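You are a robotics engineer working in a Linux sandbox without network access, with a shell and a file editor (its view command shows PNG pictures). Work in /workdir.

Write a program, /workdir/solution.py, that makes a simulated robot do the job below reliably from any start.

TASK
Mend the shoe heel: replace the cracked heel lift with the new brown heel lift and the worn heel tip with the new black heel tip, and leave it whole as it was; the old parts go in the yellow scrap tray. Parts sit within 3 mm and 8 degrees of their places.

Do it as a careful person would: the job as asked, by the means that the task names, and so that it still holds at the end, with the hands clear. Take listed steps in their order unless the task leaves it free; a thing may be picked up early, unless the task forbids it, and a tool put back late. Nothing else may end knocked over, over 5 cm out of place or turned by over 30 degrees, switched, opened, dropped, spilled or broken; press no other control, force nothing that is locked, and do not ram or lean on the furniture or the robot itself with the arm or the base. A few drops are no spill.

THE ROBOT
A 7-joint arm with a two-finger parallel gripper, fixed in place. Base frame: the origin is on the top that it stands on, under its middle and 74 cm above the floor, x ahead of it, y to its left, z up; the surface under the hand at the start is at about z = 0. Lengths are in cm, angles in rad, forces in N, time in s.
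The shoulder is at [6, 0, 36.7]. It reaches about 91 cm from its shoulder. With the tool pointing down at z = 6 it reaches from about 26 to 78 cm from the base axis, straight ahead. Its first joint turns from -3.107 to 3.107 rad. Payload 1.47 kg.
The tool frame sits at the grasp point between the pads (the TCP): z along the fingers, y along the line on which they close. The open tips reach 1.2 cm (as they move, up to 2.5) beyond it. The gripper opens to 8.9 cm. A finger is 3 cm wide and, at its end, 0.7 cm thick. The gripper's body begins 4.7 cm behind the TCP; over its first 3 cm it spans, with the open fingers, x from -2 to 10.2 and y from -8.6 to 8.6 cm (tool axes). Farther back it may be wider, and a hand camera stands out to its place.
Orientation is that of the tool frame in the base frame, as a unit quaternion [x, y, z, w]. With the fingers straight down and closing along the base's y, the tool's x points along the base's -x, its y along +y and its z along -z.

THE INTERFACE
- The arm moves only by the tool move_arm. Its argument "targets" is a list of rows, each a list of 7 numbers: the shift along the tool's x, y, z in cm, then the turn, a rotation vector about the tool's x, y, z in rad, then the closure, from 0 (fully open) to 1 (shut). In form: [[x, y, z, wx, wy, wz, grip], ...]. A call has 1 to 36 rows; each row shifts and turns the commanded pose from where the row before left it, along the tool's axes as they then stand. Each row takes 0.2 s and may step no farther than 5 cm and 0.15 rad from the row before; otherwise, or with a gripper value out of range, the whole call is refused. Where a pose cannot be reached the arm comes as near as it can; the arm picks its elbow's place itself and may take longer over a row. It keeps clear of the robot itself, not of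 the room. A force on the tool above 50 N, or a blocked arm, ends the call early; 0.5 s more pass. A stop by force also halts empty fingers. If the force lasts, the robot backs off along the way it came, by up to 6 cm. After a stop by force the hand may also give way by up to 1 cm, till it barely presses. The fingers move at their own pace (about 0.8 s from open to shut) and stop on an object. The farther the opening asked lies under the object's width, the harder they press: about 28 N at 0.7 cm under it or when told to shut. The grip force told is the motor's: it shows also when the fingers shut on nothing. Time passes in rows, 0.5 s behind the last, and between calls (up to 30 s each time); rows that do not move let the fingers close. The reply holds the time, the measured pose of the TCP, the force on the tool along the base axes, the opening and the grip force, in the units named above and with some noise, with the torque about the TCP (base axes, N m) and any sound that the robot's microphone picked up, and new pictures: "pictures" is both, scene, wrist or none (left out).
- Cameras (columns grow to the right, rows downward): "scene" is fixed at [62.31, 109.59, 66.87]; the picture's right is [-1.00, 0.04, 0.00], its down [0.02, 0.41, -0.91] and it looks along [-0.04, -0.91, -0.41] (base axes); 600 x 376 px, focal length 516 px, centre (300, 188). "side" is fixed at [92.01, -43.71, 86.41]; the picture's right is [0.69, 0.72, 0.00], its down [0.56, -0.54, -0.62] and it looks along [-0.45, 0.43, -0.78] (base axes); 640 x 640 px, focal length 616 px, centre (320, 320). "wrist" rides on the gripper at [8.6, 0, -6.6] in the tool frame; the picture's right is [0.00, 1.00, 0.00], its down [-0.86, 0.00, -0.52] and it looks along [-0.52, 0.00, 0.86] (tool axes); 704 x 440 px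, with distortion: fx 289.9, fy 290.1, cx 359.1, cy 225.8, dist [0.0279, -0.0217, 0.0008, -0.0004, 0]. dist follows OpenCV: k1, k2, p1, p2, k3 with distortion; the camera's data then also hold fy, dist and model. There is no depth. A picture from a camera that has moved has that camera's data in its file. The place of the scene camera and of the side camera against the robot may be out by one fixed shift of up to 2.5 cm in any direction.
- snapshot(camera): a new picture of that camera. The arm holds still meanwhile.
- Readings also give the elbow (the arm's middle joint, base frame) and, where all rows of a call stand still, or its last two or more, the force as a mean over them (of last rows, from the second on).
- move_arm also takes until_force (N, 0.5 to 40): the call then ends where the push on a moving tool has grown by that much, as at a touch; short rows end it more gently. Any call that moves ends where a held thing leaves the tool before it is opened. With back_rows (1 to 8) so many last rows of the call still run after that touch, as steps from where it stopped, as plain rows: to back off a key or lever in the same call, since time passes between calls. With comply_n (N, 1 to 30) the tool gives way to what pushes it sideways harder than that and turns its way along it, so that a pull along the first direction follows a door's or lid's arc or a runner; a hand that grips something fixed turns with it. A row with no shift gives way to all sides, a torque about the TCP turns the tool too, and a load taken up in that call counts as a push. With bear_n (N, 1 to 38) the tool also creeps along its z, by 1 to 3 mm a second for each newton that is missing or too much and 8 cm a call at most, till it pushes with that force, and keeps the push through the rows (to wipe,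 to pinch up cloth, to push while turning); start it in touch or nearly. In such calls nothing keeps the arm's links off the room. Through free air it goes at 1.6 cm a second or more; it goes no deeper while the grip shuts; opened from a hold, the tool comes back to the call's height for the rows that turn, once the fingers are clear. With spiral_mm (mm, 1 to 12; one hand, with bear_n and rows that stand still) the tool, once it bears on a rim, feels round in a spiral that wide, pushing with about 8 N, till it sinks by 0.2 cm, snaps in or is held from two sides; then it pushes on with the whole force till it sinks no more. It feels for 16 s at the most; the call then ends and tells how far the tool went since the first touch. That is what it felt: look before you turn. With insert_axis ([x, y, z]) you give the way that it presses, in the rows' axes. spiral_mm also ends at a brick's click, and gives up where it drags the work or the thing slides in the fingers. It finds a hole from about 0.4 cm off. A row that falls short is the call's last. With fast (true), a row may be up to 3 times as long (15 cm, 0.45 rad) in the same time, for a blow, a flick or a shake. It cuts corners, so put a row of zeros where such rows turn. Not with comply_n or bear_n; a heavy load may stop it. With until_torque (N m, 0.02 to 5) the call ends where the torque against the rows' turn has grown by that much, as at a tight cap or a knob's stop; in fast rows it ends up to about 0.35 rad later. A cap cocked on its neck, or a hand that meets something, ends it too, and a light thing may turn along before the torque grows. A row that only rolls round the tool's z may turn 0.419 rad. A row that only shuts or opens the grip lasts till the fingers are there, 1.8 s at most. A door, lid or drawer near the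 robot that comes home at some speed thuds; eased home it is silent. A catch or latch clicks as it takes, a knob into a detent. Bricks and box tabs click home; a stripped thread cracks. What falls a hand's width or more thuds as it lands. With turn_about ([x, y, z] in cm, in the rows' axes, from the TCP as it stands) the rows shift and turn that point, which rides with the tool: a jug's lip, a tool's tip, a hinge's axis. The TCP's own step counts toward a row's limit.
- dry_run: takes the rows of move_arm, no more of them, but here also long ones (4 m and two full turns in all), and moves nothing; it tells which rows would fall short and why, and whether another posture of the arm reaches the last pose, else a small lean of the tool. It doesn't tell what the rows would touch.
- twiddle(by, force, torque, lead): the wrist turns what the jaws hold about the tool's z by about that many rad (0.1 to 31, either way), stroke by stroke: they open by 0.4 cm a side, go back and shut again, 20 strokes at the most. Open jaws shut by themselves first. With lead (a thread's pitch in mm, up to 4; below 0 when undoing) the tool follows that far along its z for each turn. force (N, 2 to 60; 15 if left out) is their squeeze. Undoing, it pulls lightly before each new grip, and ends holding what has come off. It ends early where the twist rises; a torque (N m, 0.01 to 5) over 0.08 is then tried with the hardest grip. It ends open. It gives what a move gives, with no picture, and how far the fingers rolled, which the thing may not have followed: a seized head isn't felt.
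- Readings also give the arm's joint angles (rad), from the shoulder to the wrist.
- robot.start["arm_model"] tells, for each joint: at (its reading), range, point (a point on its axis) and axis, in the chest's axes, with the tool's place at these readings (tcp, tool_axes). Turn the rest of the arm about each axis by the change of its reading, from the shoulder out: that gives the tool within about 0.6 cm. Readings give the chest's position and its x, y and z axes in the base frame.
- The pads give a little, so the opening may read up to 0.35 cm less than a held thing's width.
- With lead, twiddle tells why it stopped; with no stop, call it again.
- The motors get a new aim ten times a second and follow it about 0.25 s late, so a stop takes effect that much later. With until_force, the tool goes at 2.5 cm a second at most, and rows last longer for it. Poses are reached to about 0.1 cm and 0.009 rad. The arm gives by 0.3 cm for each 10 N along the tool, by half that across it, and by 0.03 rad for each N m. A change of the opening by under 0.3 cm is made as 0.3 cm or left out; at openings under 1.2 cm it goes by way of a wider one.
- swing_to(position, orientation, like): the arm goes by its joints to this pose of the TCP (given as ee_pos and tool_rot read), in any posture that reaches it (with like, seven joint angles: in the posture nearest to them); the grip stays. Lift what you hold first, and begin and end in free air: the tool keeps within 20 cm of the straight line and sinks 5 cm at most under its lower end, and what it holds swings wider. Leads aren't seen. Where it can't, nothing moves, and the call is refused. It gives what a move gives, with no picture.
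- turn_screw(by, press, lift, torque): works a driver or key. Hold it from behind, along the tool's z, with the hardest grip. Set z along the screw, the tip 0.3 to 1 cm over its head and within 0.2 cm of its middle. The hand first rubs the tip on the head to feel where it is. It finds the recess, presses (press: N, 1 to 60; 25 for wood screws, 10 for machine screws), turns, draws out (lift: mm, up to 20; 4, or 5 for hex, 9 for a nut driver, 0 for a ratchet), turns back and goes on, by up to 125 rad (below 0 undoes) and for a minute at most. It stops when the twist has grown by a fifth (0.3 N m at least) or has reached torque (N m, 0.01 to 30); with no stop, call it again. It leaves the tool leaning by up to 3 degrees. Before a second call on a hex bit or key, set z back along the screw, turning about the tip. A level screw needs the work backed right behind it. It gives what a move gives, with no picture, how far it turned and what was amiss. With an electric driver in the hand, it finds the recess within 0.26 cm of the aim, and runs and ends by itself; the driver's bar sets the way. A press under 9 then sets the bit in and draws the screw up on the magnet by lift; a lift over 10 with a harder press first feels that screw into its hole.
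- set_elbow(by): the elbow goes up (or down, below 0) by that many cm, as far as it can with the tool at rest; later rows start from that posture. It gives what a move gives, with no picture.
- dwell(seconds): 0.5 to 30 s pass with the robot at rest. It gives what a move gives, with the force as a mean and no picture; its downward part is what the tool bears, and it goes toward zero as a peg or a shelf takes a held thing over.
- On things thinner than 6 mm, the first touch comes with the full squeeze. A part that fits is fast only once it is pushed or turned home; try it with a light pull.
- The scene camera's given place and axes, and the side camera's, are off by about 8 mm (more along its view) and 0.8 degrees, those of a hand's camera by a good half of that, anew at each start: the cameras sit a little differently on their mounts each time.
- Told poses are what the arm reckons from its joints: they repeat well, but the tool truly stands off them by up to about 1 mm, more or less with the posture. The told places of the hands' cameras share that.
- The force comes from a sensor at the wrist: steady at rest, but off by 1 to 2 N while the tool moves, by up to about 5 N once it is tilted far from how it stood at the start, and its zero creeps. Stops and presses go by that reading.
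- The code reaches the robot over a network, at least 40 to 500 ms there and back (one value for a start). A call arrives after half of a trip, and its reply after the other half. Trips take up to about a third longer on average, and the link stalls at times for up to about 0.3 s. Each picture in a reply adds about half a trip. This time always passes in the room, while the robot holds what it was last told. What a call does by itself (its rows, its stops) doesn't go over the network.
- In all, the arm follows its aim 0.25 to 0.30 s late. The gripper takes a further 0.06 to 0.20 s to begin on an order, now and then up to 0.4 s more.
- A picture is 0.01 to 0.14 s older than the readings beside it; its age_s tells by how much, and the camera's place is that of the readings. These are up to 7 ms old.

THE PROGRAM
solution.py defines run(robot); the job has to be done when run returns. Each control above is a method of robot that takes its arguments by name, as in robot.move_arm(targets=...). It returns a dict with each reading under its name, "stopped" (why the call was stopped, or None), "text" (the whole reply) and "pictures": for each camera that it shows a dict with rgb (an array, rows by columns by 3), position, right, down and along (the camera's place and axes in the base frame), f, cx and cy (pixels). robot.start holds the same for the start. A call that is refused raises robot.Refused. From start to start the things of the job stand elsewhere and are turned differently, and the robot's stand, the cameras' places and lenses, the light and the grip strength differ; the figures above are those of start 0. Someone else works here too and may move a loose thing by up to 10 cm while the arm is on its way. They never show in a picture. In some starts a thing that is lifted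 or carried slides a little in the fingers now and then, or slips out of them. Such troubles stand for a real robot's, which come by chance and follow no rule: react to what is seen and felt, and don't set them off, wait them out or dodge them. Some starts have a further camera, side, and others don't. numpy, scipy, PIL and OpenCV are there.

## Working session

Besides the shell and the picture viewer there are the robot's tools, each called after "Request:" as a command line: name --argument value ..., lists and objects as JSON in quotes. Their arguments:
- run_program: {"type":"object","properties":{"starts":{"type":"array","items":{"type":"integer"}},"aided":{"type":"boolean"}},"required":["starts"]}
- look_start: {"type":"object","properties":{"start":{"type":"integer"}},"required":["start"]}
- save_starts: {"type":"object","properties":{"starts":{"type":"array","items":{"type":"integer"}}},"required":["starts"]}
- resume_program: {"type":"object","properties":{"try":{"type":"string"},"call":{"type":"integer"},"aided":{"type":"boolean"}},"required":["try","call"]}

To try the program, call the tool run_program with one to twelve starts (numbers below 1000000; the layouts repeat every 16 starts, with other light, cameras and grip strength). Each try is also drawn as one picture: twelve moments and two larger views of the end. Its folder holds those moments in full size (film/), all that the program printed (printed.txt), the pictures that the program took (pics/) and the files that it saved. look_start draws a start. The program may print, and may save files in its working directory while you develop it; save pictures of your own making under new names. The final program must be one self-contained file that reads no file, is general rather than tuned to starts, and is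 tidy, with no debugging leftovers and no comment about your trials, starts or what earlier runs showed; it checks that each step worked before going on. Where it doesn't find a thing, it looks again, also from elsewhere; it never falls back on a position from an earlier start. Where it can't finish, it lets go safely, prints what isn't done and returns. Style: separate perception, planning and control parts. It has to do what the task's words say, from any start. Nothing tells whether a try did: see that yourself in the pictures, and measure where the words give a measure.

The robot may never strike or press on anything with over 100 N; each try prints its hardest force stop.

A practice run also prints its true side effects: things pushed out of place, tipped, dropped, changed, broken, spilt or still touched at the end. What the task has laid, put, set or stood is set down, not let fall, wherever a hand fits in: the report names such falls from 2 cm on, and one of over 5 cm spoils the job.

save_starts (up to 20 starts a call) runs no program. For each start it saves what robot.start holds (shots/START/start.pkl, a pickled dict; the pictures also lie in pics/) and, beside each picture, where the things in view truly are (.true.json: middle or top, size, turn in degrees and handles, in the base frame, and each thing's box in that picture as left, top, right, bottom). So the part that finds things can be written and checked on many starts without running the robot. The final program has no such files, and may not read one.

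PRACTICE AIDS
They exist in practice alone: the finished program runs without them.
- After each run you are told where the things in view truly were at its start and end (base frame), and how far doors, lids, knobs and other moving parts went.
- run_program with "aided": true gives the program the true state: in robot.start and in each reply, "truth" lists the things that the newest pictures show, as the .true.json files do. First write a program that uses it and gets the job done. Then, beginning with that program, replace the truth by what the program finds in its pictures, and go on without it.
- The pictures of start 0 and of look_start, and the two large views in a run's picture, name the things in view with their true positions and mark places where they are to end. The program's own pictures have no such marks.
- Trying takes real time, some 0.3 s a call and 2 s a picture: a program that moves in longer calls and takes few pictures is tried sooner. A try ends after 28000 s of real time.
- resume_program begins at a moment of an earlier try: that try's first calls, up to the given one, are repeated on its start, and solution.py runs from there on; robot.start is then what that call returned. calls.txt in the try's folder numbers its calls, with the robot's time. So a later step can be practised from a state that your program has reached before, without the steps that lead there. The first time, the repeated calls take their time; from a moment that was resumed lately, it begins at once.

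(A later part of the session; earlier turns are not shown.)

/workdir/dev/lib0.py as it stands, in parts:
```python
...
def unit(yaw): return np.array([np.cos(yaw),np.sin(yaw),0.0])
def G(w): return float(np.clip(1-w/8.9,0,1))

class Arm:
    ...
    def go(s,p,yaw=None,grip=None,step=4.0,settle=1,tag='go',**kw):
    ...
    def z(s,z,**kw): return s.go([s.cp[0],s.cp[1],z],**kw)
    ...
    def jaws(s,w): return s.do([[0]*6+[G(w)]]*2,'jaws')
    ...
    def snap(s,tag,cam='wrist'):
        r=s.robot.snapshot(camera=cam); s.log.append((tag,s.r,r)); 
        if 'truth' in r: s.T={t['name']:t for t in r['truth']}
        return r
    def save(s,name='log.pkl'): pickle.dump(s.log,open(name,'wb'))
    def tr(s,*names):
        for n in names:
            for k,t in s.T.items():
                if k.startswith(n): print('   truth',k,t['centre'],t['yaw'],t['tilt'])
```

View /workdir/view/a.png

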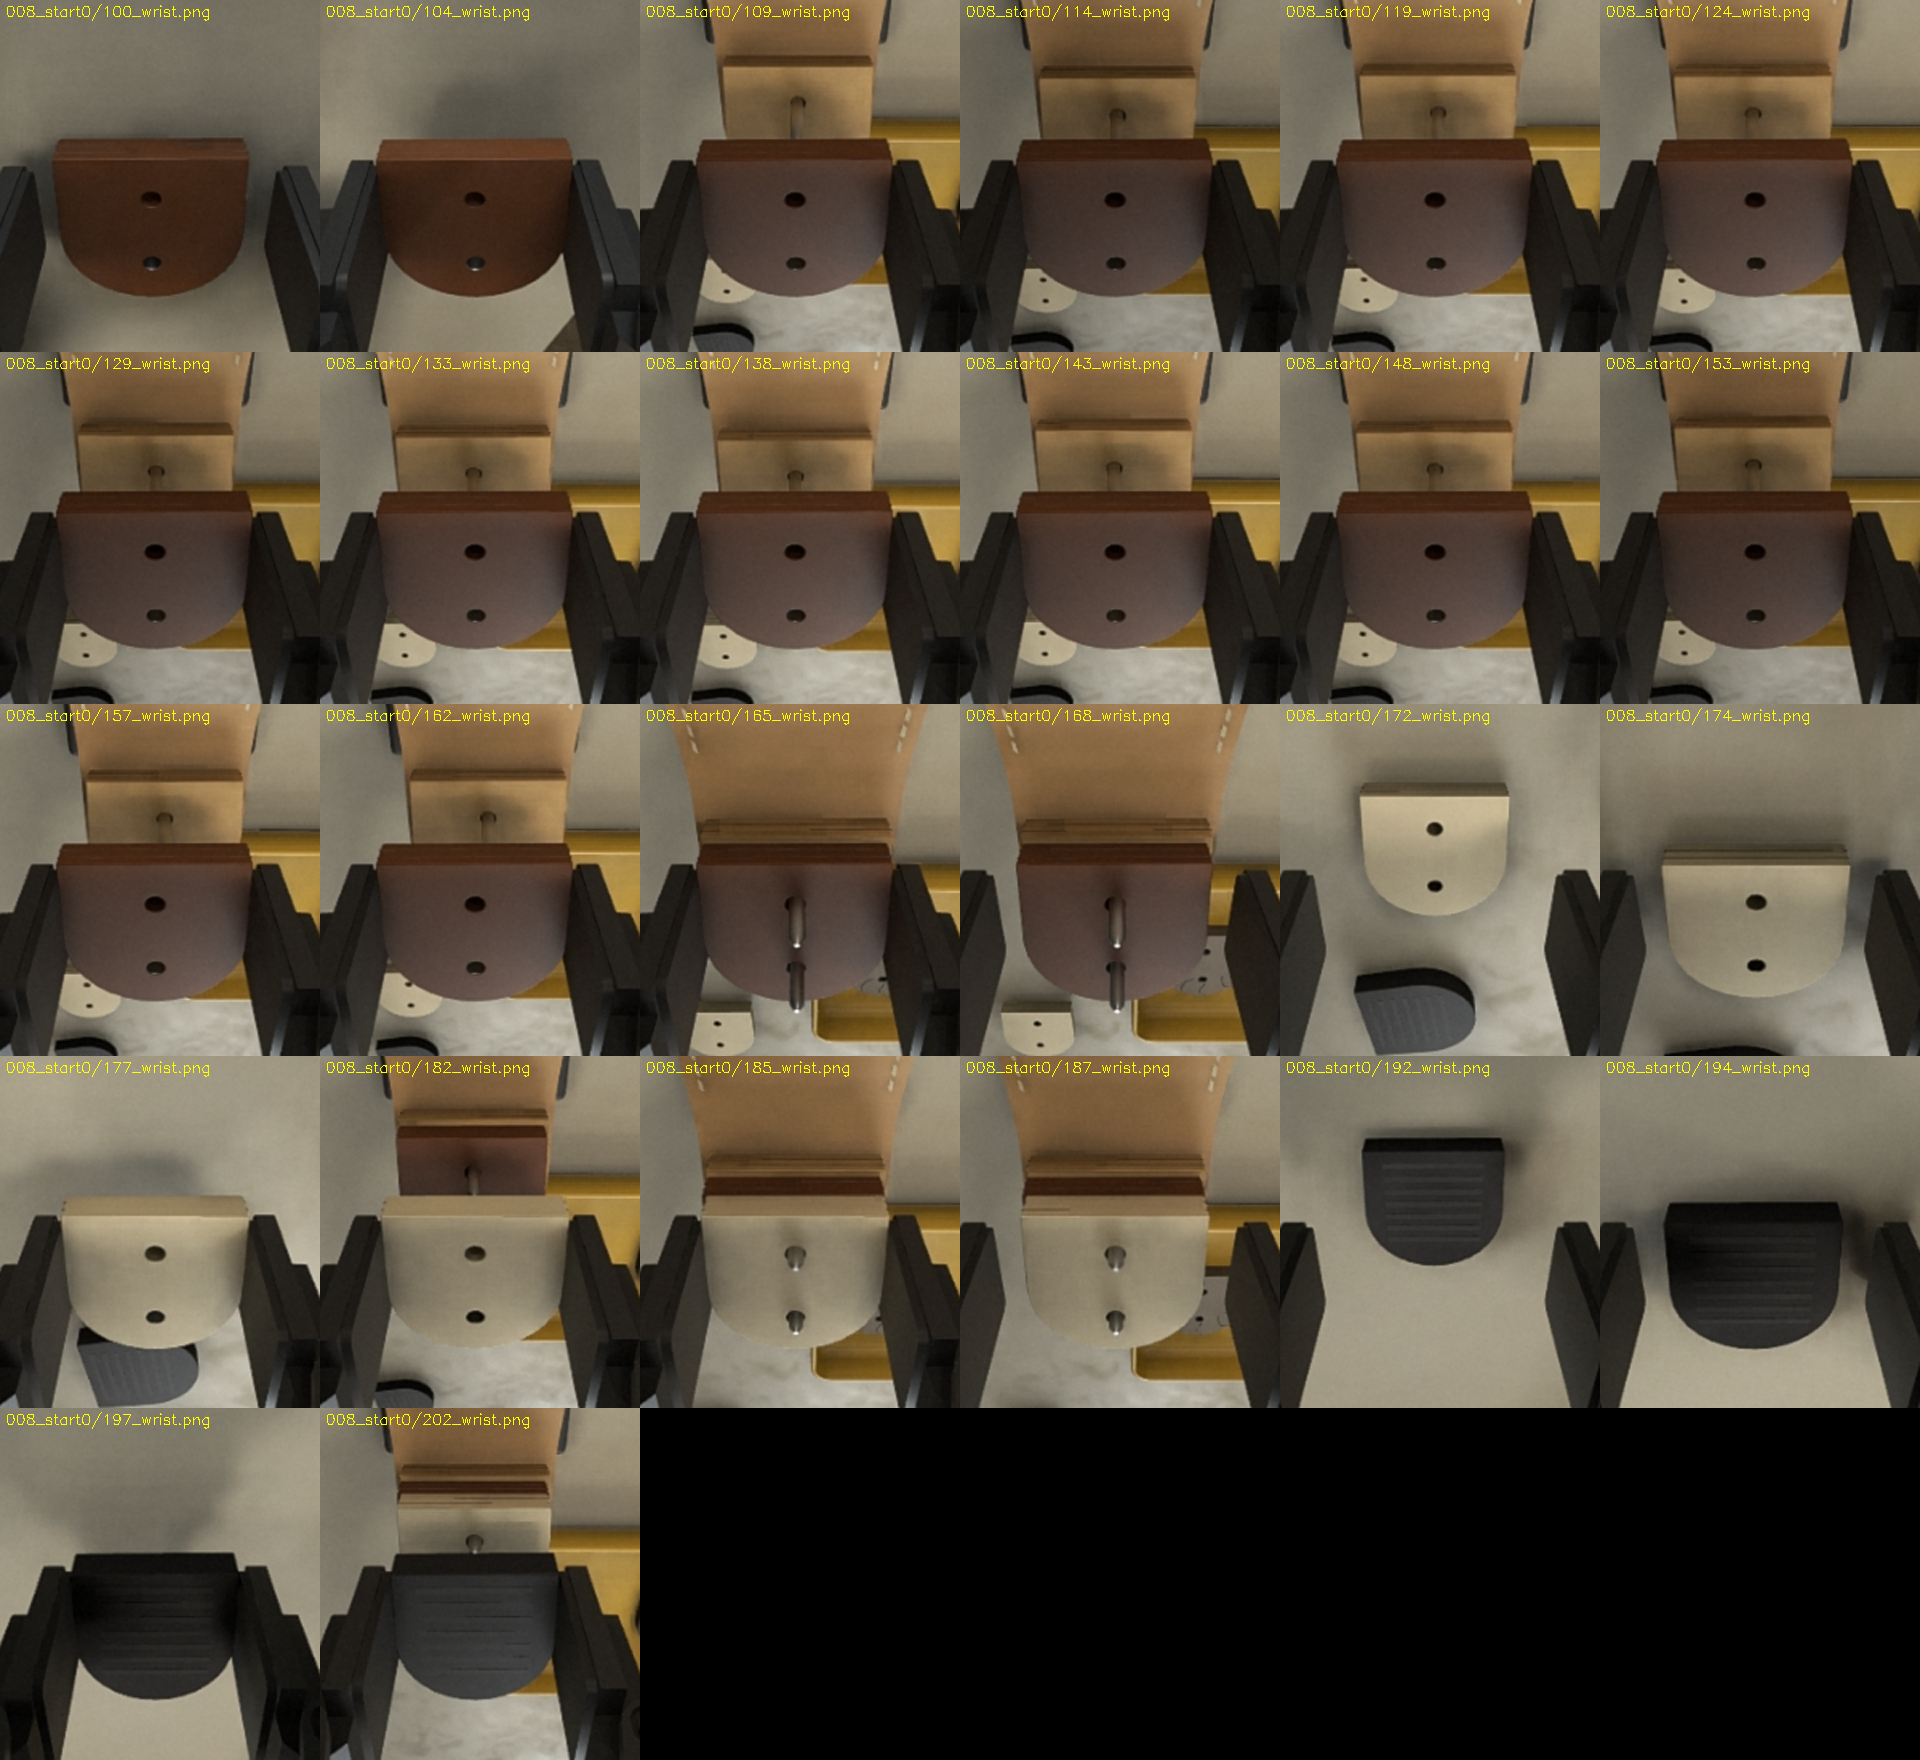

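```bash
cd /workdir; cat > dev/ex7.py <<'EOF'
def run(robot):
    a=Arm(robot,G(3.9))
    h=np.array([57.2,-4.87,0]); yaw=np.radians(135); u=unit(yaw); v=unit(yaw+np.pi/2); Y=yaw+np.pi
    c=h-u*0.7
    a.jaws(3.3); a.jaws(2.5); a.jaws(0)
    def trial(dx,dy,foot,F=8):
        p=c+u*dx+v*dy
        a.go([p[0],p[1],12.9+2.6+0.3],Y); a.z(foot+2.6-0.4,step=0.1,until_force=F,tag='INS %g %g rel'%(dx,dy))
        print('   part foot above seat',round(a.p[2]-2.6-foot,2))
    for d in [(-0.3,0),(-0.15,0),(0,-0.3),(0,0.4)]:
        trial(*d,12.3,4); a.z(16.2,step=1)
    trial(0.05,0.05,12.3,3)
    for k in range(14):
        a.z(a.cp[2]-0.1,tag='push',settle=2)
        if a.r['wrist_force'][2]>34: break
    a.snap('pushed'); a.tr('black')
    a.z(a.p[2],tag='relax')
    for k in range(3):
        a.z(a.cp[2]+0.1,tag='pull',settle=2)
    a.z(a.p[2],tag='relax')
    a.jaws(6.2); a.snap('released'); a.tr('black'); a.z(18); a.snap('above')
    a.save()
EOF
cat dev/lib0.py dev/ex7.py > solution.py
```

```text
(no output)
```

Request:
resume_program --try "runs/008_start0" --call 169 --aided true

```text
start 0: the program ran to its end; ended at 303 s after 41 calls; force stops 0; side effects: none; picture: runs/009_start0/film.png
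truly, at the start (base frame, cm): beige heel lift middle [57.2, -4.9, 10.1], turned 135.0 degrees; brown heel lift middle [57.0, 5.2, 0.5], turned -22.0 degrees; cream heel lift middle [57.2, -4.9, 11.9], turned 135.0 degrees; black heel tip middle [40.9, 20.0, 0.5], turned -127.0 degrees; cracked heel lift middle [57.2, -4.9, 11.0], turned 135.0 degrees; worn heel tip middle [57.2, -4.9, 12.8], turned 135.0 degrees; heel scrap top [41.5, -3.0, 0.4], turned 135.0 degrees; leaflet middle [31.4, -36.1, 13.3], turned 122.0 degrees; yellow scrap tray middle [41.5, -3.0, 1.3], turned 135.0 degrees
truly, at the end (base frame, cm): beige heel lift middle [57.2, -4.9, 10.1], turned 135.0 degrees; brown heel lift middle [57.2, -4.8, 11.0], turned 135.0 degrees; cream heel lift middle [57.3, -4.9, 11.9], turned 135.0 degrees; black heel tip middle [57.2, -4.9, 12.9], turned 136.0 degrees; cracked heel lift middle [44.2, 0.7, 0.9], turned 135.0 degrees; worn heel tip middle [38.5, -5.1, 0.9], turned 135.0 degrees; heel scrap top [41.7, -2.8, 0.4], turned 135.0 degrees; yellow scrap tray middle [41.7, -2.8, 1.3], turned 135.0 degrees; leaflet middle [31.4, -36.1, 13.3], turned 122.0 degrees
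06  0.56] rot [ 0.003 -0.003  0.004] F [-2.0, 0.6, 11.3] M [-0.04, 0.06, 0.01] open 4.65 27.3 stop None []
push t 286.3 p [57.84 -5.42 15.02] err [ 0.2  -0.06  0.66] rot [ 0.003 -0.003  0.004] F [-1.8, 0.5, 12.6] M [-0.03, 0.09, 0.0] open 4.65 28.3 stop None []
push t 287.5 p [57.84 -5.42 15.01] err [ 0.2  -0.06  0.75] rot [ 0.003 -0.003  0.004] F [-2.8, 0.6, 14.6] M [-0.01, 0.13, 0.01] open 4.65 28.2 stop None []
push t 288.7 p [57.85 -5.42 15.01] err [ 0.21 -0.06  0.85] rot [ 0.003 -0.003  0.004] F [-3.9, 0.8, 16.7] M [-0.02, 0.14, 0.01] open 4.65 27.6 stop None []
push t 289.9 p [57.85 -5.42 15.01] err [ 0.21 -0.06  0.95] rot [ 0.003 -0.003  0.004] F [-4.9, 0.7, 18.6] M [0.0, 0.19, 0.02] open 4.65 27.9 stop None []
push t 291.2 p [57.86 -5.42 15.01] err [ 0.22 -0.06  1.05] rot [ 0.003 -0.003  0.004] F [-6.1, 0.8, 20.5] M [0.01, 0.2, 0.02] open 4.65 28.1 stop None []
push t 292.4 p [57.87 -5.43 14.97] err [ 0.23 -0.07  1.11] rot [ 0.003 -0.003  0.004] F [-6.7, 0.7, 22.0] M [0.02, 0.23, 0.02] open 4.65 28.1 stop None []
push t 293.6 p [57.86 -5.42 14.97] err [ 0.22 -0.06  1.21] rot [ 0.003 -0.003  0.001] F [-7.1, -0.4, 22.3] M [0.0, 0.25, 0.03] open 4.65 28.0 stop None []
push t 294.8 p [57.87 -5.43 14.92] err [ 0.23 -0.07  1.26] rot [ 0.003 -0.003  0.001] F [-7.8, -0.7, 23.8] M [0.02, 0.26, 0.03] open 4.65 27.8 stop None []
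   truth black heel tip [57.3, -4.9, 12.9] 135.0 0
relax t 296.0 p [57.74 -5.41 14.98] err [ 0.1  -0.05  0.06] rot [ 0.    -0.004  0.001] F [3.2, -1.4, 0.2] M [-0.09, -0.11, -0.01] open 4.65 27.9 stop None []
pull t 297.2 p [57.76 -5.43 15.02] err [ 0.12 -0.07  0.  ] rot [ 0.    -0.004  0.001] F [3.8, -0.4, -0.5] M [-0.07, -0.07, -0.01] open 4.65 28.2 stop None []
pull t 298.4 p [57.76 -5.43 15.04] err [ 0.12 -0.07 -0.08] rot [ 0.    -0.004  0.001] F [3.5, -0.3, -0.2] M [-0.08, -0.09, -0.01] open 4.65 27.9 stop None []
pull t 299.7 p [57.68 -5.41 15.19] err [ 0.04 -0.05 -0.03] rot [ 0.002 -0.001  0.001] F [2.0, -1.1, 0.1] M [-0.08, -0.08, -0.01] open 4.65 27.9 stop None []
relax t 300.7 p [57.65 -5.42 15.21] err [ 0.01 -0.06  0.02] rot [ 0.002 -0.001  0.001] F [-0.1, -0.6, 0.3] M [-0.01, -0.03, -0.01] open 4.65 28.1 stop None []
jaws t 302.1 p [57.65 -5.43 15.21]  F [-0.1, 0.3, -0.4] M [-0.05, -0.01, -0.01] open 6.23 0.0 stop None []
   truth black heel tip [57.2, -4.9, 12.9] 136.0 0
go t 303.2 p [57.64 -5.39 17.99] err [ 0.   -0.03 -0.01] rot [ 0.002 -0.001  0.001] F [-0.2, 0.5, -0.3] M [-0.08, -0.04, 0.0] open 6.23 0.1 stop None []
```

```bash
cd /workdir; d=$(ls -d runs/* | tail -1); cat $d/printed.txt | grep -v "^go" | sed 's/rot \[[^]]*\]//; s/stopped in row.*asked//' | cut -c1-170 | head -20
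```

```text
jaws t 254.8 p [57.74 -5.4  17.02]  F [-0.4, 0.2, -0.1] M [-0.04, -0.06, 0.0] open 4.31 24.6 stop None []
jaws t 255.9 p [57.74 -5.4  17.02]  F [-0.4, 0.3, 0.1] M [-0.04, -0.07, 0.0] open 4.31 24.9 stop None []
jaws t 256.9 p [57.74 -5.4  17.02]  F [-0.4, 0.2, -0.1] M [-0.03, -0.07, 0.0] open 4.31 25.5 stop None []
INS -0.3 0 rel t 260.2 p [57.91 -5.51 15.32] err [0.   0.07 0.82]  F [-0.5, 0.3, -0.2] M [-0.03, -0.03, 0.0] open 4.65 28.2 stop ; the commanded pos []
   part foot above seat 0.42
INS -0.15 0 rel t 264.8 p [57.81 -5.42 15.06] err [0.01 0.05 0.56]  F [-0.2, 0.5, 0.3] M [-0.09, -0.05, -0.01] open 4.65 27.8 stop ; the commanded po []
   part foot above seat 0.16
INS 0 -0.3 rel t 269.1 p [57.97 -5.14 15.4 ] err [0.06 0.01 0.9 ]  F [-0.8, 0.5, 0.4] M [-0.07, -0.05, 0.0] open 4.65 27.7 stop ; the commanded pos []
   part foot above seat 0.5
INS 0 0.4 rel t 273.3 p [57.47 -5.61 15.39] err [ 0.06 -0.    0.89]  F [-0.3, 0.2, 0.5] M [-0.02, -0.01, 0.0] open 4.65 28.1 stop ; the commanded pos []
   part foot above seat 0.49
INS 0.05 0.05 rel t 277.8 p [57.73 -5.41 15.06] err [ 0.11 -0.05  0.56]  F [0.1, 0.1, 0.1] M [-0.07, -0.08, 0.0] open 4.65 28.0 stop ; the commanded pos []
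   part foot above seat 0.16
push t 279.0 p [57.72 -5.41 15.06] err [ 0.08 -0.05  0.1 ]  F [2.2, 0.1, 1.7] M [-0.06, -0.07, -0.01] open 4.65 28.7 stop None []
push t 280.2 p [57.72 -5.42 15.06] err [ 0.08 -0.06  0.2 ]  F [1.5, 0.3, 3.6] M [-0.06, -0.03, -0.01] open 4.65 28.0 stop None []
push t 281.4 p [57.73 -5.42 15.06] err [ 0.09 -0.06  0.3 ]  F [0.5, 0.4, 5.6] M [-0.06, -0.01, -0.01] open 4.65 27.8 stop None []
push t 282.6 p [57.74 -5.42 15.05] err [ 0.1  -0.06  0.39]  F [-0.5, 0.4, 7.6] M [-0.05, 0.03, 0.0] open 4.65 27.7 stop None []
push t 283.9 p [57.77 -5.42 15.05] err [ 0.13 -0.06  0.49]  F [-1.0, 0.6, 9.3] M [-0.05, 0.07, 0.0] open 4.65 27.7 stop None []
push t 285.1 p [57.84 -5.42 15.02] err [ 0.2  -0.06  0.56]  F [-2.0, 0.6, 11.3] M [-0.04, 0.06, 0.01] open 4.65 27.3 stop None []
push t 286.3 p [57.84 -5.42 15.02] err [ 0.2  -0.06  0.66]  F [-1.8, 0.5, 12.6] M [-0.03, 0.09, 0.0] open 4.65 28.3 stop None []
```

```bash
cd /workdir; tail -3 runs/009_start0/calls.txt; cat > dev/ex8.py <<'EOF'
def run(robot):
    a=Arm(robot,G(6.2))
    h=np.array([57.2,-4.87,0]); yaw=np.radians(135); u=unit(yaw); v=unit(yaw+np.pi/2); Y=yaw+np.pi
    c=h-u*0.7
    a.jaws(1.5); a.go([h[0],h[1],16.5],Y); a.z(15,step=0.1,until_force=3,tag='touch')
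    for k in range(11):
        a.z(a.cp[2]-0.2,tag='push',settle=2)
        if a.r['wrist_force'][2]>38: break
    a.snap('pushed'); a.tr('black')
    a.z(16.5,step=0.5); a.z(15,step=0.1,until_force=3,tag='touch')
    a.z(18); a.jaws(6.2); a.go([c[0],c[1],18]); a.z(14.9,step=1); a.jaws(0)
    for k in range(3):
        a.z(a.cp[2]+0.1,tag='pull',settle=2)
    a.z(14.9,tag='relax')
    a.jaws(6.2); a.snap('released'); a.tr('black'); a.z(18); a.snap('above')
    a.save()
EOF
cat dev/lib0.py dev/ex8.py > solution.py
```

```text
208 302.2 s snapshot
209 303.2 s move_arm
210 303.3 s snapshot
```

Request:
resume_program --try "runs/009_start0" --call 209 --aided true

```text
start 0: the program ran to its end; ended at 343 s after 30 calls; force stops 0; side effects: none; picture: runs/010_start0/film.png
truly, at the start (base frame, cm): beige heel lift middle [57.2, -4.9, 10.1], turned 135.0 degrees; brown heel lift middle [57.0, 5.2, 0.5], turned -22.0 degrees; cream heel lift middle [57.2, -4.9, 11.9], turned 135.0 degrees; black heel tip middle [40.9, 20.0, 0.5], turned -127.0 degrees; cracked heel lift middle [57.2, -4.9, 11.0], turned 135.0 degrees; worn heel tip middle [57.2, -4.9, 12.8], turned 135.0 degrees; heel scrap top [41.5, -3.0, 0.4], turned 135.0 degrees; leaflet middle [31.4, -36.1, 13.3], turned 122.0 degrees; yellow scrap tray middle [41.5, -3.0, 1.3], turned 135.0 degrees
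truly, at the end (base frame, cm): beige heel lift middle [57.2, -4.9, 10.1], turned 135.0 degrees; brown heel lift middle [57.2, -4.8, 11.0], turned 135.0 degrees; cream heel lift middle [57.3, -4.9, 11.9], turned 135.0 degrees; black heel tip middle [57.2, -4.9, 12.8], turned 135.0 degrees; cracked heel lift middle [44.2, 0.7, 0.9], turned 135.0 degrees; worn heel tip middle [38.5, -5.1, 0.9], turned 135.0 degrees; heel scrap top [41.7, -2.8, 0.4], turned 135.0 degrees; yellow scrap tray middle [41.7, -2.8, 1.3], turned 135.0 degrees; leaflet middle [31.4, -36.1, 13.3], turned 122.0 degrees
 2.7, 30.2] M [-0.04, 0.45, -0.04] open 1.52 3.8 stop None []
push t 321.1 p [57.39 -4.69 15.7 ] err [0.19 0.18 1.79] rot [-0.007  0.003 -0.005] F [-15.1, 2.9, 34.2] M [-0.06, 0.52, -0.05] open 1.55 5.1 stop None []
push t 322.3 p [57.4  -4.68 15.7 ] err [0.2  0.19 1.99] rot [-0.005  0.004 -0.005] F [-17.3, 4.4, 38.3] M [-0.08, 0.6, -0.1] open 1.55 4.5 stop None []
   truth black heel tip [57.2, -4.9, 12.8] 135.0 0
go t 324.2 p [57.26 -4.85 16.41] err [ 0.06  0.02 -0.09] rot [-0.003 -0.001 -0.005] F [-0.1, 0.2, 0.0] M [-0.04, -0.03, -0.01] open 1.4 0.1 stop stopped in row 7: the held thing left the tool; the commanded pose is now the measured one []
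touch t 326.6 p [57.19 -4.83 15.79] err [-0.07  0.02  0.79] rot [-0.003 -0.001 -0.005] F [-0.3, 0.3, 0.6] M [-0.06, -0.05, 0.0] open 1.4 0.1 stop stopped in row 9: the force on the tool changed by as much as was asked; the commanded pos []
go t 327.6 p [57.24 -4.8  17.99] err [-0.02  0.05 -0.01] rot [-0.003 -0.001 -0.005] F [-0.4, 0.3, 0.0] M [-0.04, -0.06, -0.01] open 1.4 0.1 stop None []
jaws t 329.2 p [57.23 -4.8  17.96]  F [-0.3, 0.3, -0.2] M [-0.05, -0.05, -0.01] open 6.23 0.0 stop None []
go t 330.3 p [57.69 -5.35 17.97] err [-0.    0.01 -0.03] rot [-0.003 -0.001 -0.005] F [-0.4, 0.5, 0.0] M [-0.08, -0.05, 0.0] open 6.23 0.1 stop None []
go t 331.9 p [57.7  -5.32 14.92] err [0.01 0.04 0.02] rot [-0.003 -0.001 -0.005] F [-0.4, 0.6, 0.1] M [-0.09, -0.06, 0.0] open 6.23 0.0 stop None []
jaws t 333.8 p [57.69 -5.32 14.93]  F [-0.6, 0.6, 0.0] M [-0.09, -0.09, 0.01] open 4.65 27.8 stop None []
pull t 335.8 p [57.69 -5.32 14.94] err [-0.    0.04 -0.06] rot [-0.004 -0.    -0.003] F [1.4, 0.6, -2.4] M [-0.14, -0.12, 0.04] open 4.65 28.1 stop None []
pull t 337.0 p [57.69 -5.32 14.94] err [-0.    0.04 -0.16] rot [-0.006  0.002 -0.003] F [2.1, 0.6, -5.0] M [-0.16, -0.11, 0.03] open 4.65 27.3 stop None []
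pull t 338.3 p [57.69 -5.32 14.94] err [-0.    0.04 -0.26] rot [-0.006  0.002 -0.003] F [2.1, 0.6, -4.9] M [-0.16, -0.12, 0.04] open 4.65 27.6 stop None []
relax t 339.3 p [57.69 -5.32 14.94] err [-0.    0.04  0.04] rot [-0.004 -0.    -0.003] F [-0.3, 0.8, 0.1] M [-0.14, -0.07, 0.04] open 4.65 27.6 stop None []
jaws t 341.3 p [57.68 -5.32 14.9 ]  F [-0.3, 0.4, -0.1] M [-0.07, -0.04, 0.0] open 6.17 0.1 stop None []
   truth black heel tip [57.2, -4.9, 12.8] 135.0 0
go t 342.4 p [57.66 -5.34 18.04] err [-0.03  0.02  0.04] rot [-0.004 -0.    -0.003] F [-0.2, 0.5, 0.3] M [-0.08, -0.02, -0.01] open 6.17 0.0 stop None []
```

```bash
cd /workdir; d=$(ls -d runs/* | tail -1); cat $d/printed.txt | grep -v "^go" | sed 's/rot \[[^]]*\]//; s/stopped in row.*asked//' | cut -c1-170 | head -16
```

```text
jaws t 304.9 p [57.65 -5.39 17.96]  F [-0.2, 0.4, -0.4] M [-0.06, -0.04, -0.01] open 1.52 0.1 stop None []
touch t 308.0 p [57.23 -4.84 15.91] err [0.03 0.03 0.91]  F [-0.2, 0.3, 0.3] M [-0.05, -0.05, -0.01] open 1.52 0.1 stop ; the commanded pos []
push t 309.2 p [57.26 -4.83 15.9 ] err [0.06 0.04 0.19]  F [-1.3, 0.4, 3.7] M [-0.03, -0.03, -0.01] open 1.52 0.2 stop None []
push t 310.4 p [57.28 -4.82 15.86] err [0.08 0.05 0.35]  F [-4.1, 0.7, 8.0] M [-0.02, 0.05, -0.01] open 1.52 0.3 stop None []
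push t 311.6 p [57.28 -4.82 15.85] err [0.08 0.05 0.54]  F [-4.5, 0.7, 11.1] M [-0.03, 0.07, -0.01] open 1.55 1.2 stop None []
push t 312.8 p [57.29 -4.82 15.84] err [0.09 0.05 0.73]  F [-6.6, 1.9, 15.3] M [0.0, 0.12, -0.02] open 1.55 1.2 stop None []
push t 315.0 p [57.41 -4.77 15.83] err [0.21 0.1  0.92]  F [-5.4, 1.8, 16.7] M [0.01, 0.15, -0.02] open 1.43 0.6 stop None []
push t 316.2 p [57.42 -4.76 15.82] err [0.22 0.11 1.11]  F [-7.6, 2.1, 20.4] M [0.02, 0.23, -0.01] open 1.43 1.7 stop None []
push t 317.4 p [57.44 -4.74 15.81] err [0.24 0.13 1.3 ]  F [-9.7, 2.4, 24.3] M [-0.01, 0.3, -0.01] open 1.49 2.1 stop None []
push t 318.6 p [57.38 -4.7  15.71] err [0.18 0.17 1.4 ]  F [-12.2, 2.7, 27.0] M [-0.04, 0.4, -0.03] open 1.52 3.6 stop None ['heard: snap']
push t 319.8 p [57.38 -4.69 15.71] err [0.18 0.18 1.6 ]  F [-13.1, 2.7, 30.2] M [-0.04, 0.45, -0.04] open 1.52 3.8 stop None []
push t 321.1 p [57.39 -4.69 15.7 ] err [0.19 0.18 1.79]  F [-15.1, 2.9, 34.2] M [-0.06, 0.52, -0.05] open 1.55 5.1 stop None []
push t 322.3 p [57.4  -4.68 15.7 ] err [0.2  0.19 1.99]  F [-17.3, 4.4, 38.3] M [-0.08, 0.6, -0.1] open 1.55 4.5 stop None []
   truth black heel tip [57.2, -4.9, 12.8] 135.0 0
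touch t 326.6 p [57.19 -4.83 15.79] err [-0.07  0.02  0.79]  F [-0.3, 0.3, 0.6] M [-0.06, -0.05, 0.0] open 1.4 0.1 stop ; the commanded pos []
jaws t 329.2 p [57.23 -4.8  17.96]  F [-0.3, 0.3, -0.2] M [-0.05, -0.05, -0.01] open 6.23 0.0 stop None []
```

```bash
cd /workdir; cat > dev/ex9.py <<'EOF'
def run(robot):
    a=Arm(robot); a.show=lambda *x,**k:None
    a.log.append(('start',robot.start,robot.start))
    T={t['name']:t for t in robot.start['truth']}
    tr=np.array([*T['heel scrap']['top'][:2],0]); az=np.arctan2(tr[1],tr[0]-6); up=np.array([0,0,1.])
    a.z(max(36,a.p[2]))
    for side in (1,-1):
        y=az-side*np.pi/2
        for d,r in ((10,-4),(2,4)):
            a.go(tr+d*unit(y)+r*unit(az)+36*up,y); a.snap('survey')
    h=np.array([*T['worn heel tip']['centre'][:2],0]); Y=np.radians(T['worn heel tip']['yaw'])+np.pi
    a.go(h+31*up,Y); a.z(23); a.snap('heel')
    for dy,back,z in ((1.3,1,18),(-1.3,1,18),(0,-3,20),(0,0.7,17.5)):
        a.go(h+back*unit(Y+dy)+z*up,Y+dy); a.snap('heel')
    a.jaws(6.4); a.z(14.9,step=1); a.snap('around'); a.z(20); a.jaws(8.9)
    for n in ('brown heel lift','black heel tip'):
        c=np.array([*T[n]['centre'][:2],0]); d=c-h; 
        y=np.arctan2(d[1],d[0]); p=c-2*unit(y); r=np.hypot(p[0]-6,p[1])
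        if r>70: p=np.array([6,0,0])+(p-[6,0,0])*70/r
        a.go(p+18*up,y); a.snap(n)
    a.save()
    print('ok',a.q,a.r['stopped'])
EOF
cat dev/lib0.py dev/ex9.py > solution.py
```

```text
(no output)
```

Request:
run_program --starts '[0,1,2,3,4,5,6,7]' --aided true

```text
start 0: the program ran to its end; ended at 43 s after 29 calls; force stops 0; side effects: none; picture: runs/011_start0/film.png
truly, at the start (base frame, cm): beige heel lift middle [57.2, -4.9, 10.1], turned 135.0 degrees; brown heel lift middle [57.0, 5.2, 0.5], turned -22.0 degrees; cream heel lift middle [57.2, -4.9, 11.9], turned 135.0 degrees; black heel tip middle [40.9, 20.0, 0.5], turned -127.0 degrees; cracked heel lift middle [57.2, -4.9, 11.0], turned 135.0 degrees; worn heel tip middle [57.2, -4.9, 12.8], turned 135.0 degrees; heel scrap top [41.5, -3.0, 0.4], turned 135.0 degrees; leaflet middle [31.4, -36.1, 13.3], turned 122.0 degrees; yellow scrap tray middle [41.5, -3.0, 1.3], turned 135.0 degrees
truly, at the end (base frame, cm): beige heel lift middle [57.2, -4.9, 10.1], turned 135.0 degrees; brown heel lift middle [57.0, 5.2, 0.5], turned -22.0 degrees; cream heel lift middle [57.2, -4.9, 11.9], turned 135.0 degrees; black heel tip middle [40.9, 20.0, 0.5], turned -127.0 degrees; cracked heel lift middle [57.2, -4.9, 11.0], turned 135.0 degrees; worn heel tip middle [57.2, -4.9, 12.8], turned 135.0 degrees; heel scrap top [41.5, -3.0, 0.4], turned 135.0 degrees; yellow scrap tray middle [41.5, -3.0, 1.3], turned 135.0 degrees
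ok [ 0.169  0.04   0.302  2.471 -0.023  0.634 -1.665] None

start 1: the program ran to its end; ended at 55 s after 29 calls; force stops 0; side effects: none; picture: runs/011_start1/film.png
truly, at the start (base frame, cm): beige heel lift middle [64.3, -12.0, 10.1], turned 135.0 degrees; brown heel lift middle [54.4, -4.0, 0.5], turned -142.0 degrees; cream heel lift middle [64.3, -12.0, 11.9], turned 135.0 degrees; black heel tip middle [44.0, -3.2, 0.5], turned 158.0 degrees; cracked heel lift middle [64.3, -12.0, 11.0], turned 135.0 degrees; worn heel tip middle [64.3, -12.0, 12.8], turned 135.0 degrees; heel scrap top [51.5, -24.6, 0.4], turned 108.0 degrees; yellow scrap tray middle [51.5, -24.6, 1.3], turned 108.0 degrees; leaflet middle [29.8, -36.9, 13.3], turned 138.0 degrees
truly, at the end (base frame, cm): beige heel lift middle [64.3, -12.0, 10.1], turned 135.0 degrees; brown heel lift middle [54.4, -4.0, 0.5], turned -142.0 degrees; cream heel lift middle [64.3, -12.0, 11.9], turned 135.0 degrees; black heel tip middle [44.0, -3.2, 0.5], turned 158.0 degrees; cracked heel lift middle [64.3, -12.0, 11.0], turned 135.0 degrees; worn heel tip middle [64.3, -12.0, 12.8], turned 135.0 degrees; heel scrap top [51.5, -24.6, 0.4], turned 108.0 degrees; yellow scrap tray middle [51.5, -24.6, 1.3], turned 108.0 degrees; leaflet middle [29.8, -36.9, 13.3], turned 138.0 degrees
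ok [-1.611  0.689  1.534  2.416 -0.915  0.939 -2.164] None

start 2: the program ran to its end; ended at 60 s after 29 calls; force stops 0; side effects: none; picture: runs/011_start2/film.png
truly, at the start (base frame, cm): beige heel lift middle [67.8, -1.3, 10.1], turned 135.0 degrees; brown heel lift middle [64.7, -15.0, 0.5], turned -101.0 degrees; cream heel lift middle [67.8, -1.3, 11.9], turned 135.0 degrees; black heel tip middle [56.0, 20.8, 0.5], turned -16.0 degrees; cracked heel lift middle [67.8, -1.3, 11.0], turned 135.0 degrees; worn heel tip middle [67.8, -1.4, 12.8], turned 135.0 degrees; heel scrap top [58.7, 1.7, 0.4], turned 134.0 degrees; yellow scrap tray middle [58.7, 1.7, 1.3], turned 134.0 degrees
truly, at the end (base frame, cm): beige heel lift middle [67.8, -1.3, 10.1], turned 135.0 degrees; brown heel lift middle [64.7, -15.0, 0.5], turned -101.0 degrees; cream heel lift middle [67.8, -1.3, 11.9], turned 135.0 degrees; black heel tip middle [56.0, 20.8, 0.5], turned -16.0 degrees; cracked heel lift middle [67.8, -1.3, 11.0], turned 135.0 degrees; worn heel tip middle [67.8, -1.4, 12.8], turned 135.0 degrees; heel scrap top [58.7, 1.7, 0.4], turned 134.0 degrees; yellow scrap tray middle [58.7, 1.7, 1.3], turned 134.0 degrees
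ok [ 0.429  0.429 -0.077  1.92   0.042  0.794 -1.731] None

start 3: the program ran to its end; ended at 60 s after 30 calls; force stops 0; side effects: none; picture: runs/011_start3/film.png
truly, at the start (base frame, cm): beige heel lift middle [64.3, -4.9, 10.1], turned 135.0 degrees; brown heel lift middle [58.3, -11.6, 0.5], turned 93.0 degrees; cream heel lift middle [64.3, -4.9, 11.9], turned 135.0 degrees; black heel tip middle [57.7, 12.2, 0.5], turned 74.0 degrees; cracked heel lift middle [64.3, -4.9, 11.0], turned 135.0 degrees; worn heel tip middle [64.3, -4.9, 12.8], turned 135.0 degrees; heel scrap top [48.7, -0.2, 0.4], turned 126.0 degrees; yellow scrap tray middle [48.7, -0.2, 1.3], turned 126.0 degrees
truly, at the end (base frame, cm): beige heel lift middle [64.3, -4.9, 10.1], turned 135.0 degrees; brown heel lift middle [58.3, -11.6, 0.5], turned 93.0 degrees; cream heel lift middle [64.3, -4.9, 11.9], turned 135.0 degrees; black heel tip middle [57.7, 12.2, 0.5], turned 74.0 degrees; cracked heel lift middle [64.3, -4.9, 11.0], turned 135.0 degrees; worn heel tip middle [64.3, -4.9, 12.8], turned 135.0 degrees; heel scrap top [48.7, -0.2, 0.4], turned 126.0 degrees; yellow scrap tray middle [48.7, -0.2, 1.3], turned 126.0 degrees
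ok [-0.527  0.546  0.798  1.943 -0.517  0.864 -1.398] None

start 4: the program ran to its end; ended at 45 s after 29 calls; force stops 0; side effects: none; picture: runs/011_start4/film.png
truly, at the start (base frame, cm): beige heel lift middle [67.8, -1.3, 10.1], turned 135.0 degrees; brown heel lift middle [61.6, 13.3, 0.5], turned 98.0 degrees; cream heel lift middle [67.8, -1.3, 11.9], turned 135.0 degrees; black heel tip middle [52.3, 23.2, 0.5], turned 94.0 degrees; cracked heel lift middle [67.8, -1.3, 11.0], turned 135.0 degrees; worn heel tip middle [67.8, -1.4, 12.8], turned 135.0 degrees; heel scrap top [51.0, 1.0, 0.4], turned 119.0 degrees; leaflet middle [42.4, -24.5, 13.3], turned 127.0 degrees; yellow scrap tray middle [51.0, 1.0, 1.3], turned 119.0 degrees
truly, at the end (base frame, cm): beige heel lift middle [67.8, -1.3, 10.1], turned 135.0 degrees; brown heel lift middle [61.6, 13.3, 0.5], turned 98.0 degrees; cream heel lift middle [67.8, -1.3, 11.9], turned 135.0 degrees; black heel tip middle [52.3, 23.2, 0.5], turned 94.0 degrees; cracked heel lift middle [67.8, -1.3, 11.0], turned 135.0 degrees; worn heel tip middle [67.8, -1.4, 12.8], turned 135.0 degrees; heel scrap top [51.0, 1.0, 0.4], turned 119.0 degrees; yellow scrap tray middle [51.0, 1.0, 1.3], turned 119.0 degrees
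ok [-0.534  0.681  1.082  1.976 -0.754  0.955 -1.203] None

start 5: the program ran to its end; ended at 50 s after 29 calls; force stops 0; side effects: none; picture: runs/011_start5/film.png
truly, at the start (base frame, cm): beige heel lift middle [64.3, -4.9, 10.1], turned 135.0 degrees; brown heel lift middle [59.8, 10.3, 0.5], turned -12.0 degrees; cream heel lift middle [64.3, -4.9, 11.9], turned 135.0 degrees; black heel tip middle [68.6, 1.9, 0.5], turned 6.0 degrees; cracked heel lift middle [64.3, -4.9, 11.0], turned 135.0 degrees; worn heel tip middle [64.3, -4.9, 12.8], turned 135.0 degrees; heel scrap top [50.6, -2.4, 0.4], turned 139.0 degrees
truly, at the end (base frame, cm): beige heel lift middle [64.3, -4.9, 10.1], turned 135.0 degrees; brown heel lift middle [59.8, 10.3, 0.5], turned -12.0 degrees; cream heel lift middle [64.3, -4.9, 11.9], turned 135.0 degrees; black heel tip middle [68.6, 1.9, 0.5], turned 6.0 degrees; cracked heel lift middle [64.3, -4.9, 11.0], turned 135.0 degrees; worn heel tip middle [64.3, -4.9, 12.8], turned 135.0 degrees; heel scrap top [50.6, -2.4, 0.4], turned 139.0 degrees; yellow scrap tray middle [50.6, -2.4, 1.3], turned 139.0 degrees; leaflet middle [38.9, -32.2, 13.3], turned 118.0 degrees
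ok [-0.098  0.656  0.126  1.557 -0.093  0.941 -0.946] None

start 6: the program ran to its end; ended at 51 s after 29 calls; force stops 0; side effects: none; picture: runs/011_start6/film.png
truly, at the start (base frame, cm): beige heel lift middle [57.2, -12.0, 10.1], turned 135.0 degrees; brown heel lift middle [61.0, -3.0, 0.5], turned 153.0 degrees; cream heel lift middle [57.2, -12.0, 11.9], turned 135.0 degrees; black heel tip middle [51.1, 7.1, 0.5], turned -13.0 degrees; cracked heel lift middle [57.2, -12.0, 11.0], turned 135.0 degrees; worn heel tip middle [57.2, -12.0, 12.8], turned 135.0 degrees; heel scrap top [39.7, -6.0, 0.4], turned 150.0 degrees; leaflet middle [30.4, -41.4, 13.3], turned 119.0 degrees; yellow scrap tray middle [39.7, -6.0, 1.3], turned 150.0 degrees
truly, at the end (base frame, cm): beige heel lift middle [57.2, -12.0, 10.1], turned 135.0 degrees; brown heel lift middle [61.0, -3.0, 0.5], turned 153.0 degrees; cream heel lift middle [57.2, -12.0, 11.9], turned 135.0 degrees; black heel tip middle [51.1, 7.1, 0.5], turned -13.0 degrees; cracked heel lift middle [57.2, -12.0, 11.0], turned 135.0 degrees; worn heel tip middle [57.2, -12.0, 12.8], turned 135.0 degrees; heel scrap top [39.7, -6.0, 0.4], turned 150.0 degrees; yellow scrap tray middle [39.7, -6.0, 1.3], turned 150.0 degrees
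ok [ 0.087  0.194  0.03   2.265 -0.012  0.682 -1.758] None

start 7: the program ran to its end; ended at 42 s after 29 calls; force stops 0; side effects: none; picture: runs/011_start7/film.png
truly, at the start (base frame, cm): beige heel lift middle [46.6, -36.7, 10.1], turned 135.0 degrees; brown heel lift middle [56.8, -35.3, 0.5], turned -81.0 degrees; cream heel lift middle [46.6, -36.7, 11.9], turned 135.0 degrees; black heel tip middle [30.3, -20.4, 0.5], turned 107.0 degrees; cracked heel lift middle [46.6, -36.7, 11.0], turned 135.0 degrees; worn heel tip middle [46.6, -36.7, 12.8], turned 135.0 degrees; heel scrap top [35.1, -36.1, 0.4], turned 152.0 degrees; yellow scrap tray middle [35.1, -36.1, 1.3], turned 152.0 degrees
truly, at the end (base frame, cm): beige heel lift middle [46.6, -36.7, 10.1], turned 135.0 degrees; brown heel lift middle [56.8, -35.3, 0.5], turned -81.0 degrees; cream heel lift middle [46.6, -36.7, 11.9], turned 135.0 degrees; black heel tip middle [30.3, -20.4, 0.5], turned 107.0 degrees; cracked heel lift middle [46.6, -36.7, 11.0], turned 135.0 degrees; worn heel tip middle [46.6, -36.7, 12.8], turned 135.0 degrees; heel scrap top [35.1, -36.1, 0.4], turned 152.0 degrees; yellow scrap tray middle [35.1, -36.1, 1.3], turned 152.0 degrees; leaflet middle [24.8, -64.7, 13.3], turned 120.0 degrees
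ok [-6.770e-01 -1.710e-01 -3.000e-02  2.710e+00 -3.000e-03  5.970e-01
 -3.061e+00] None
```

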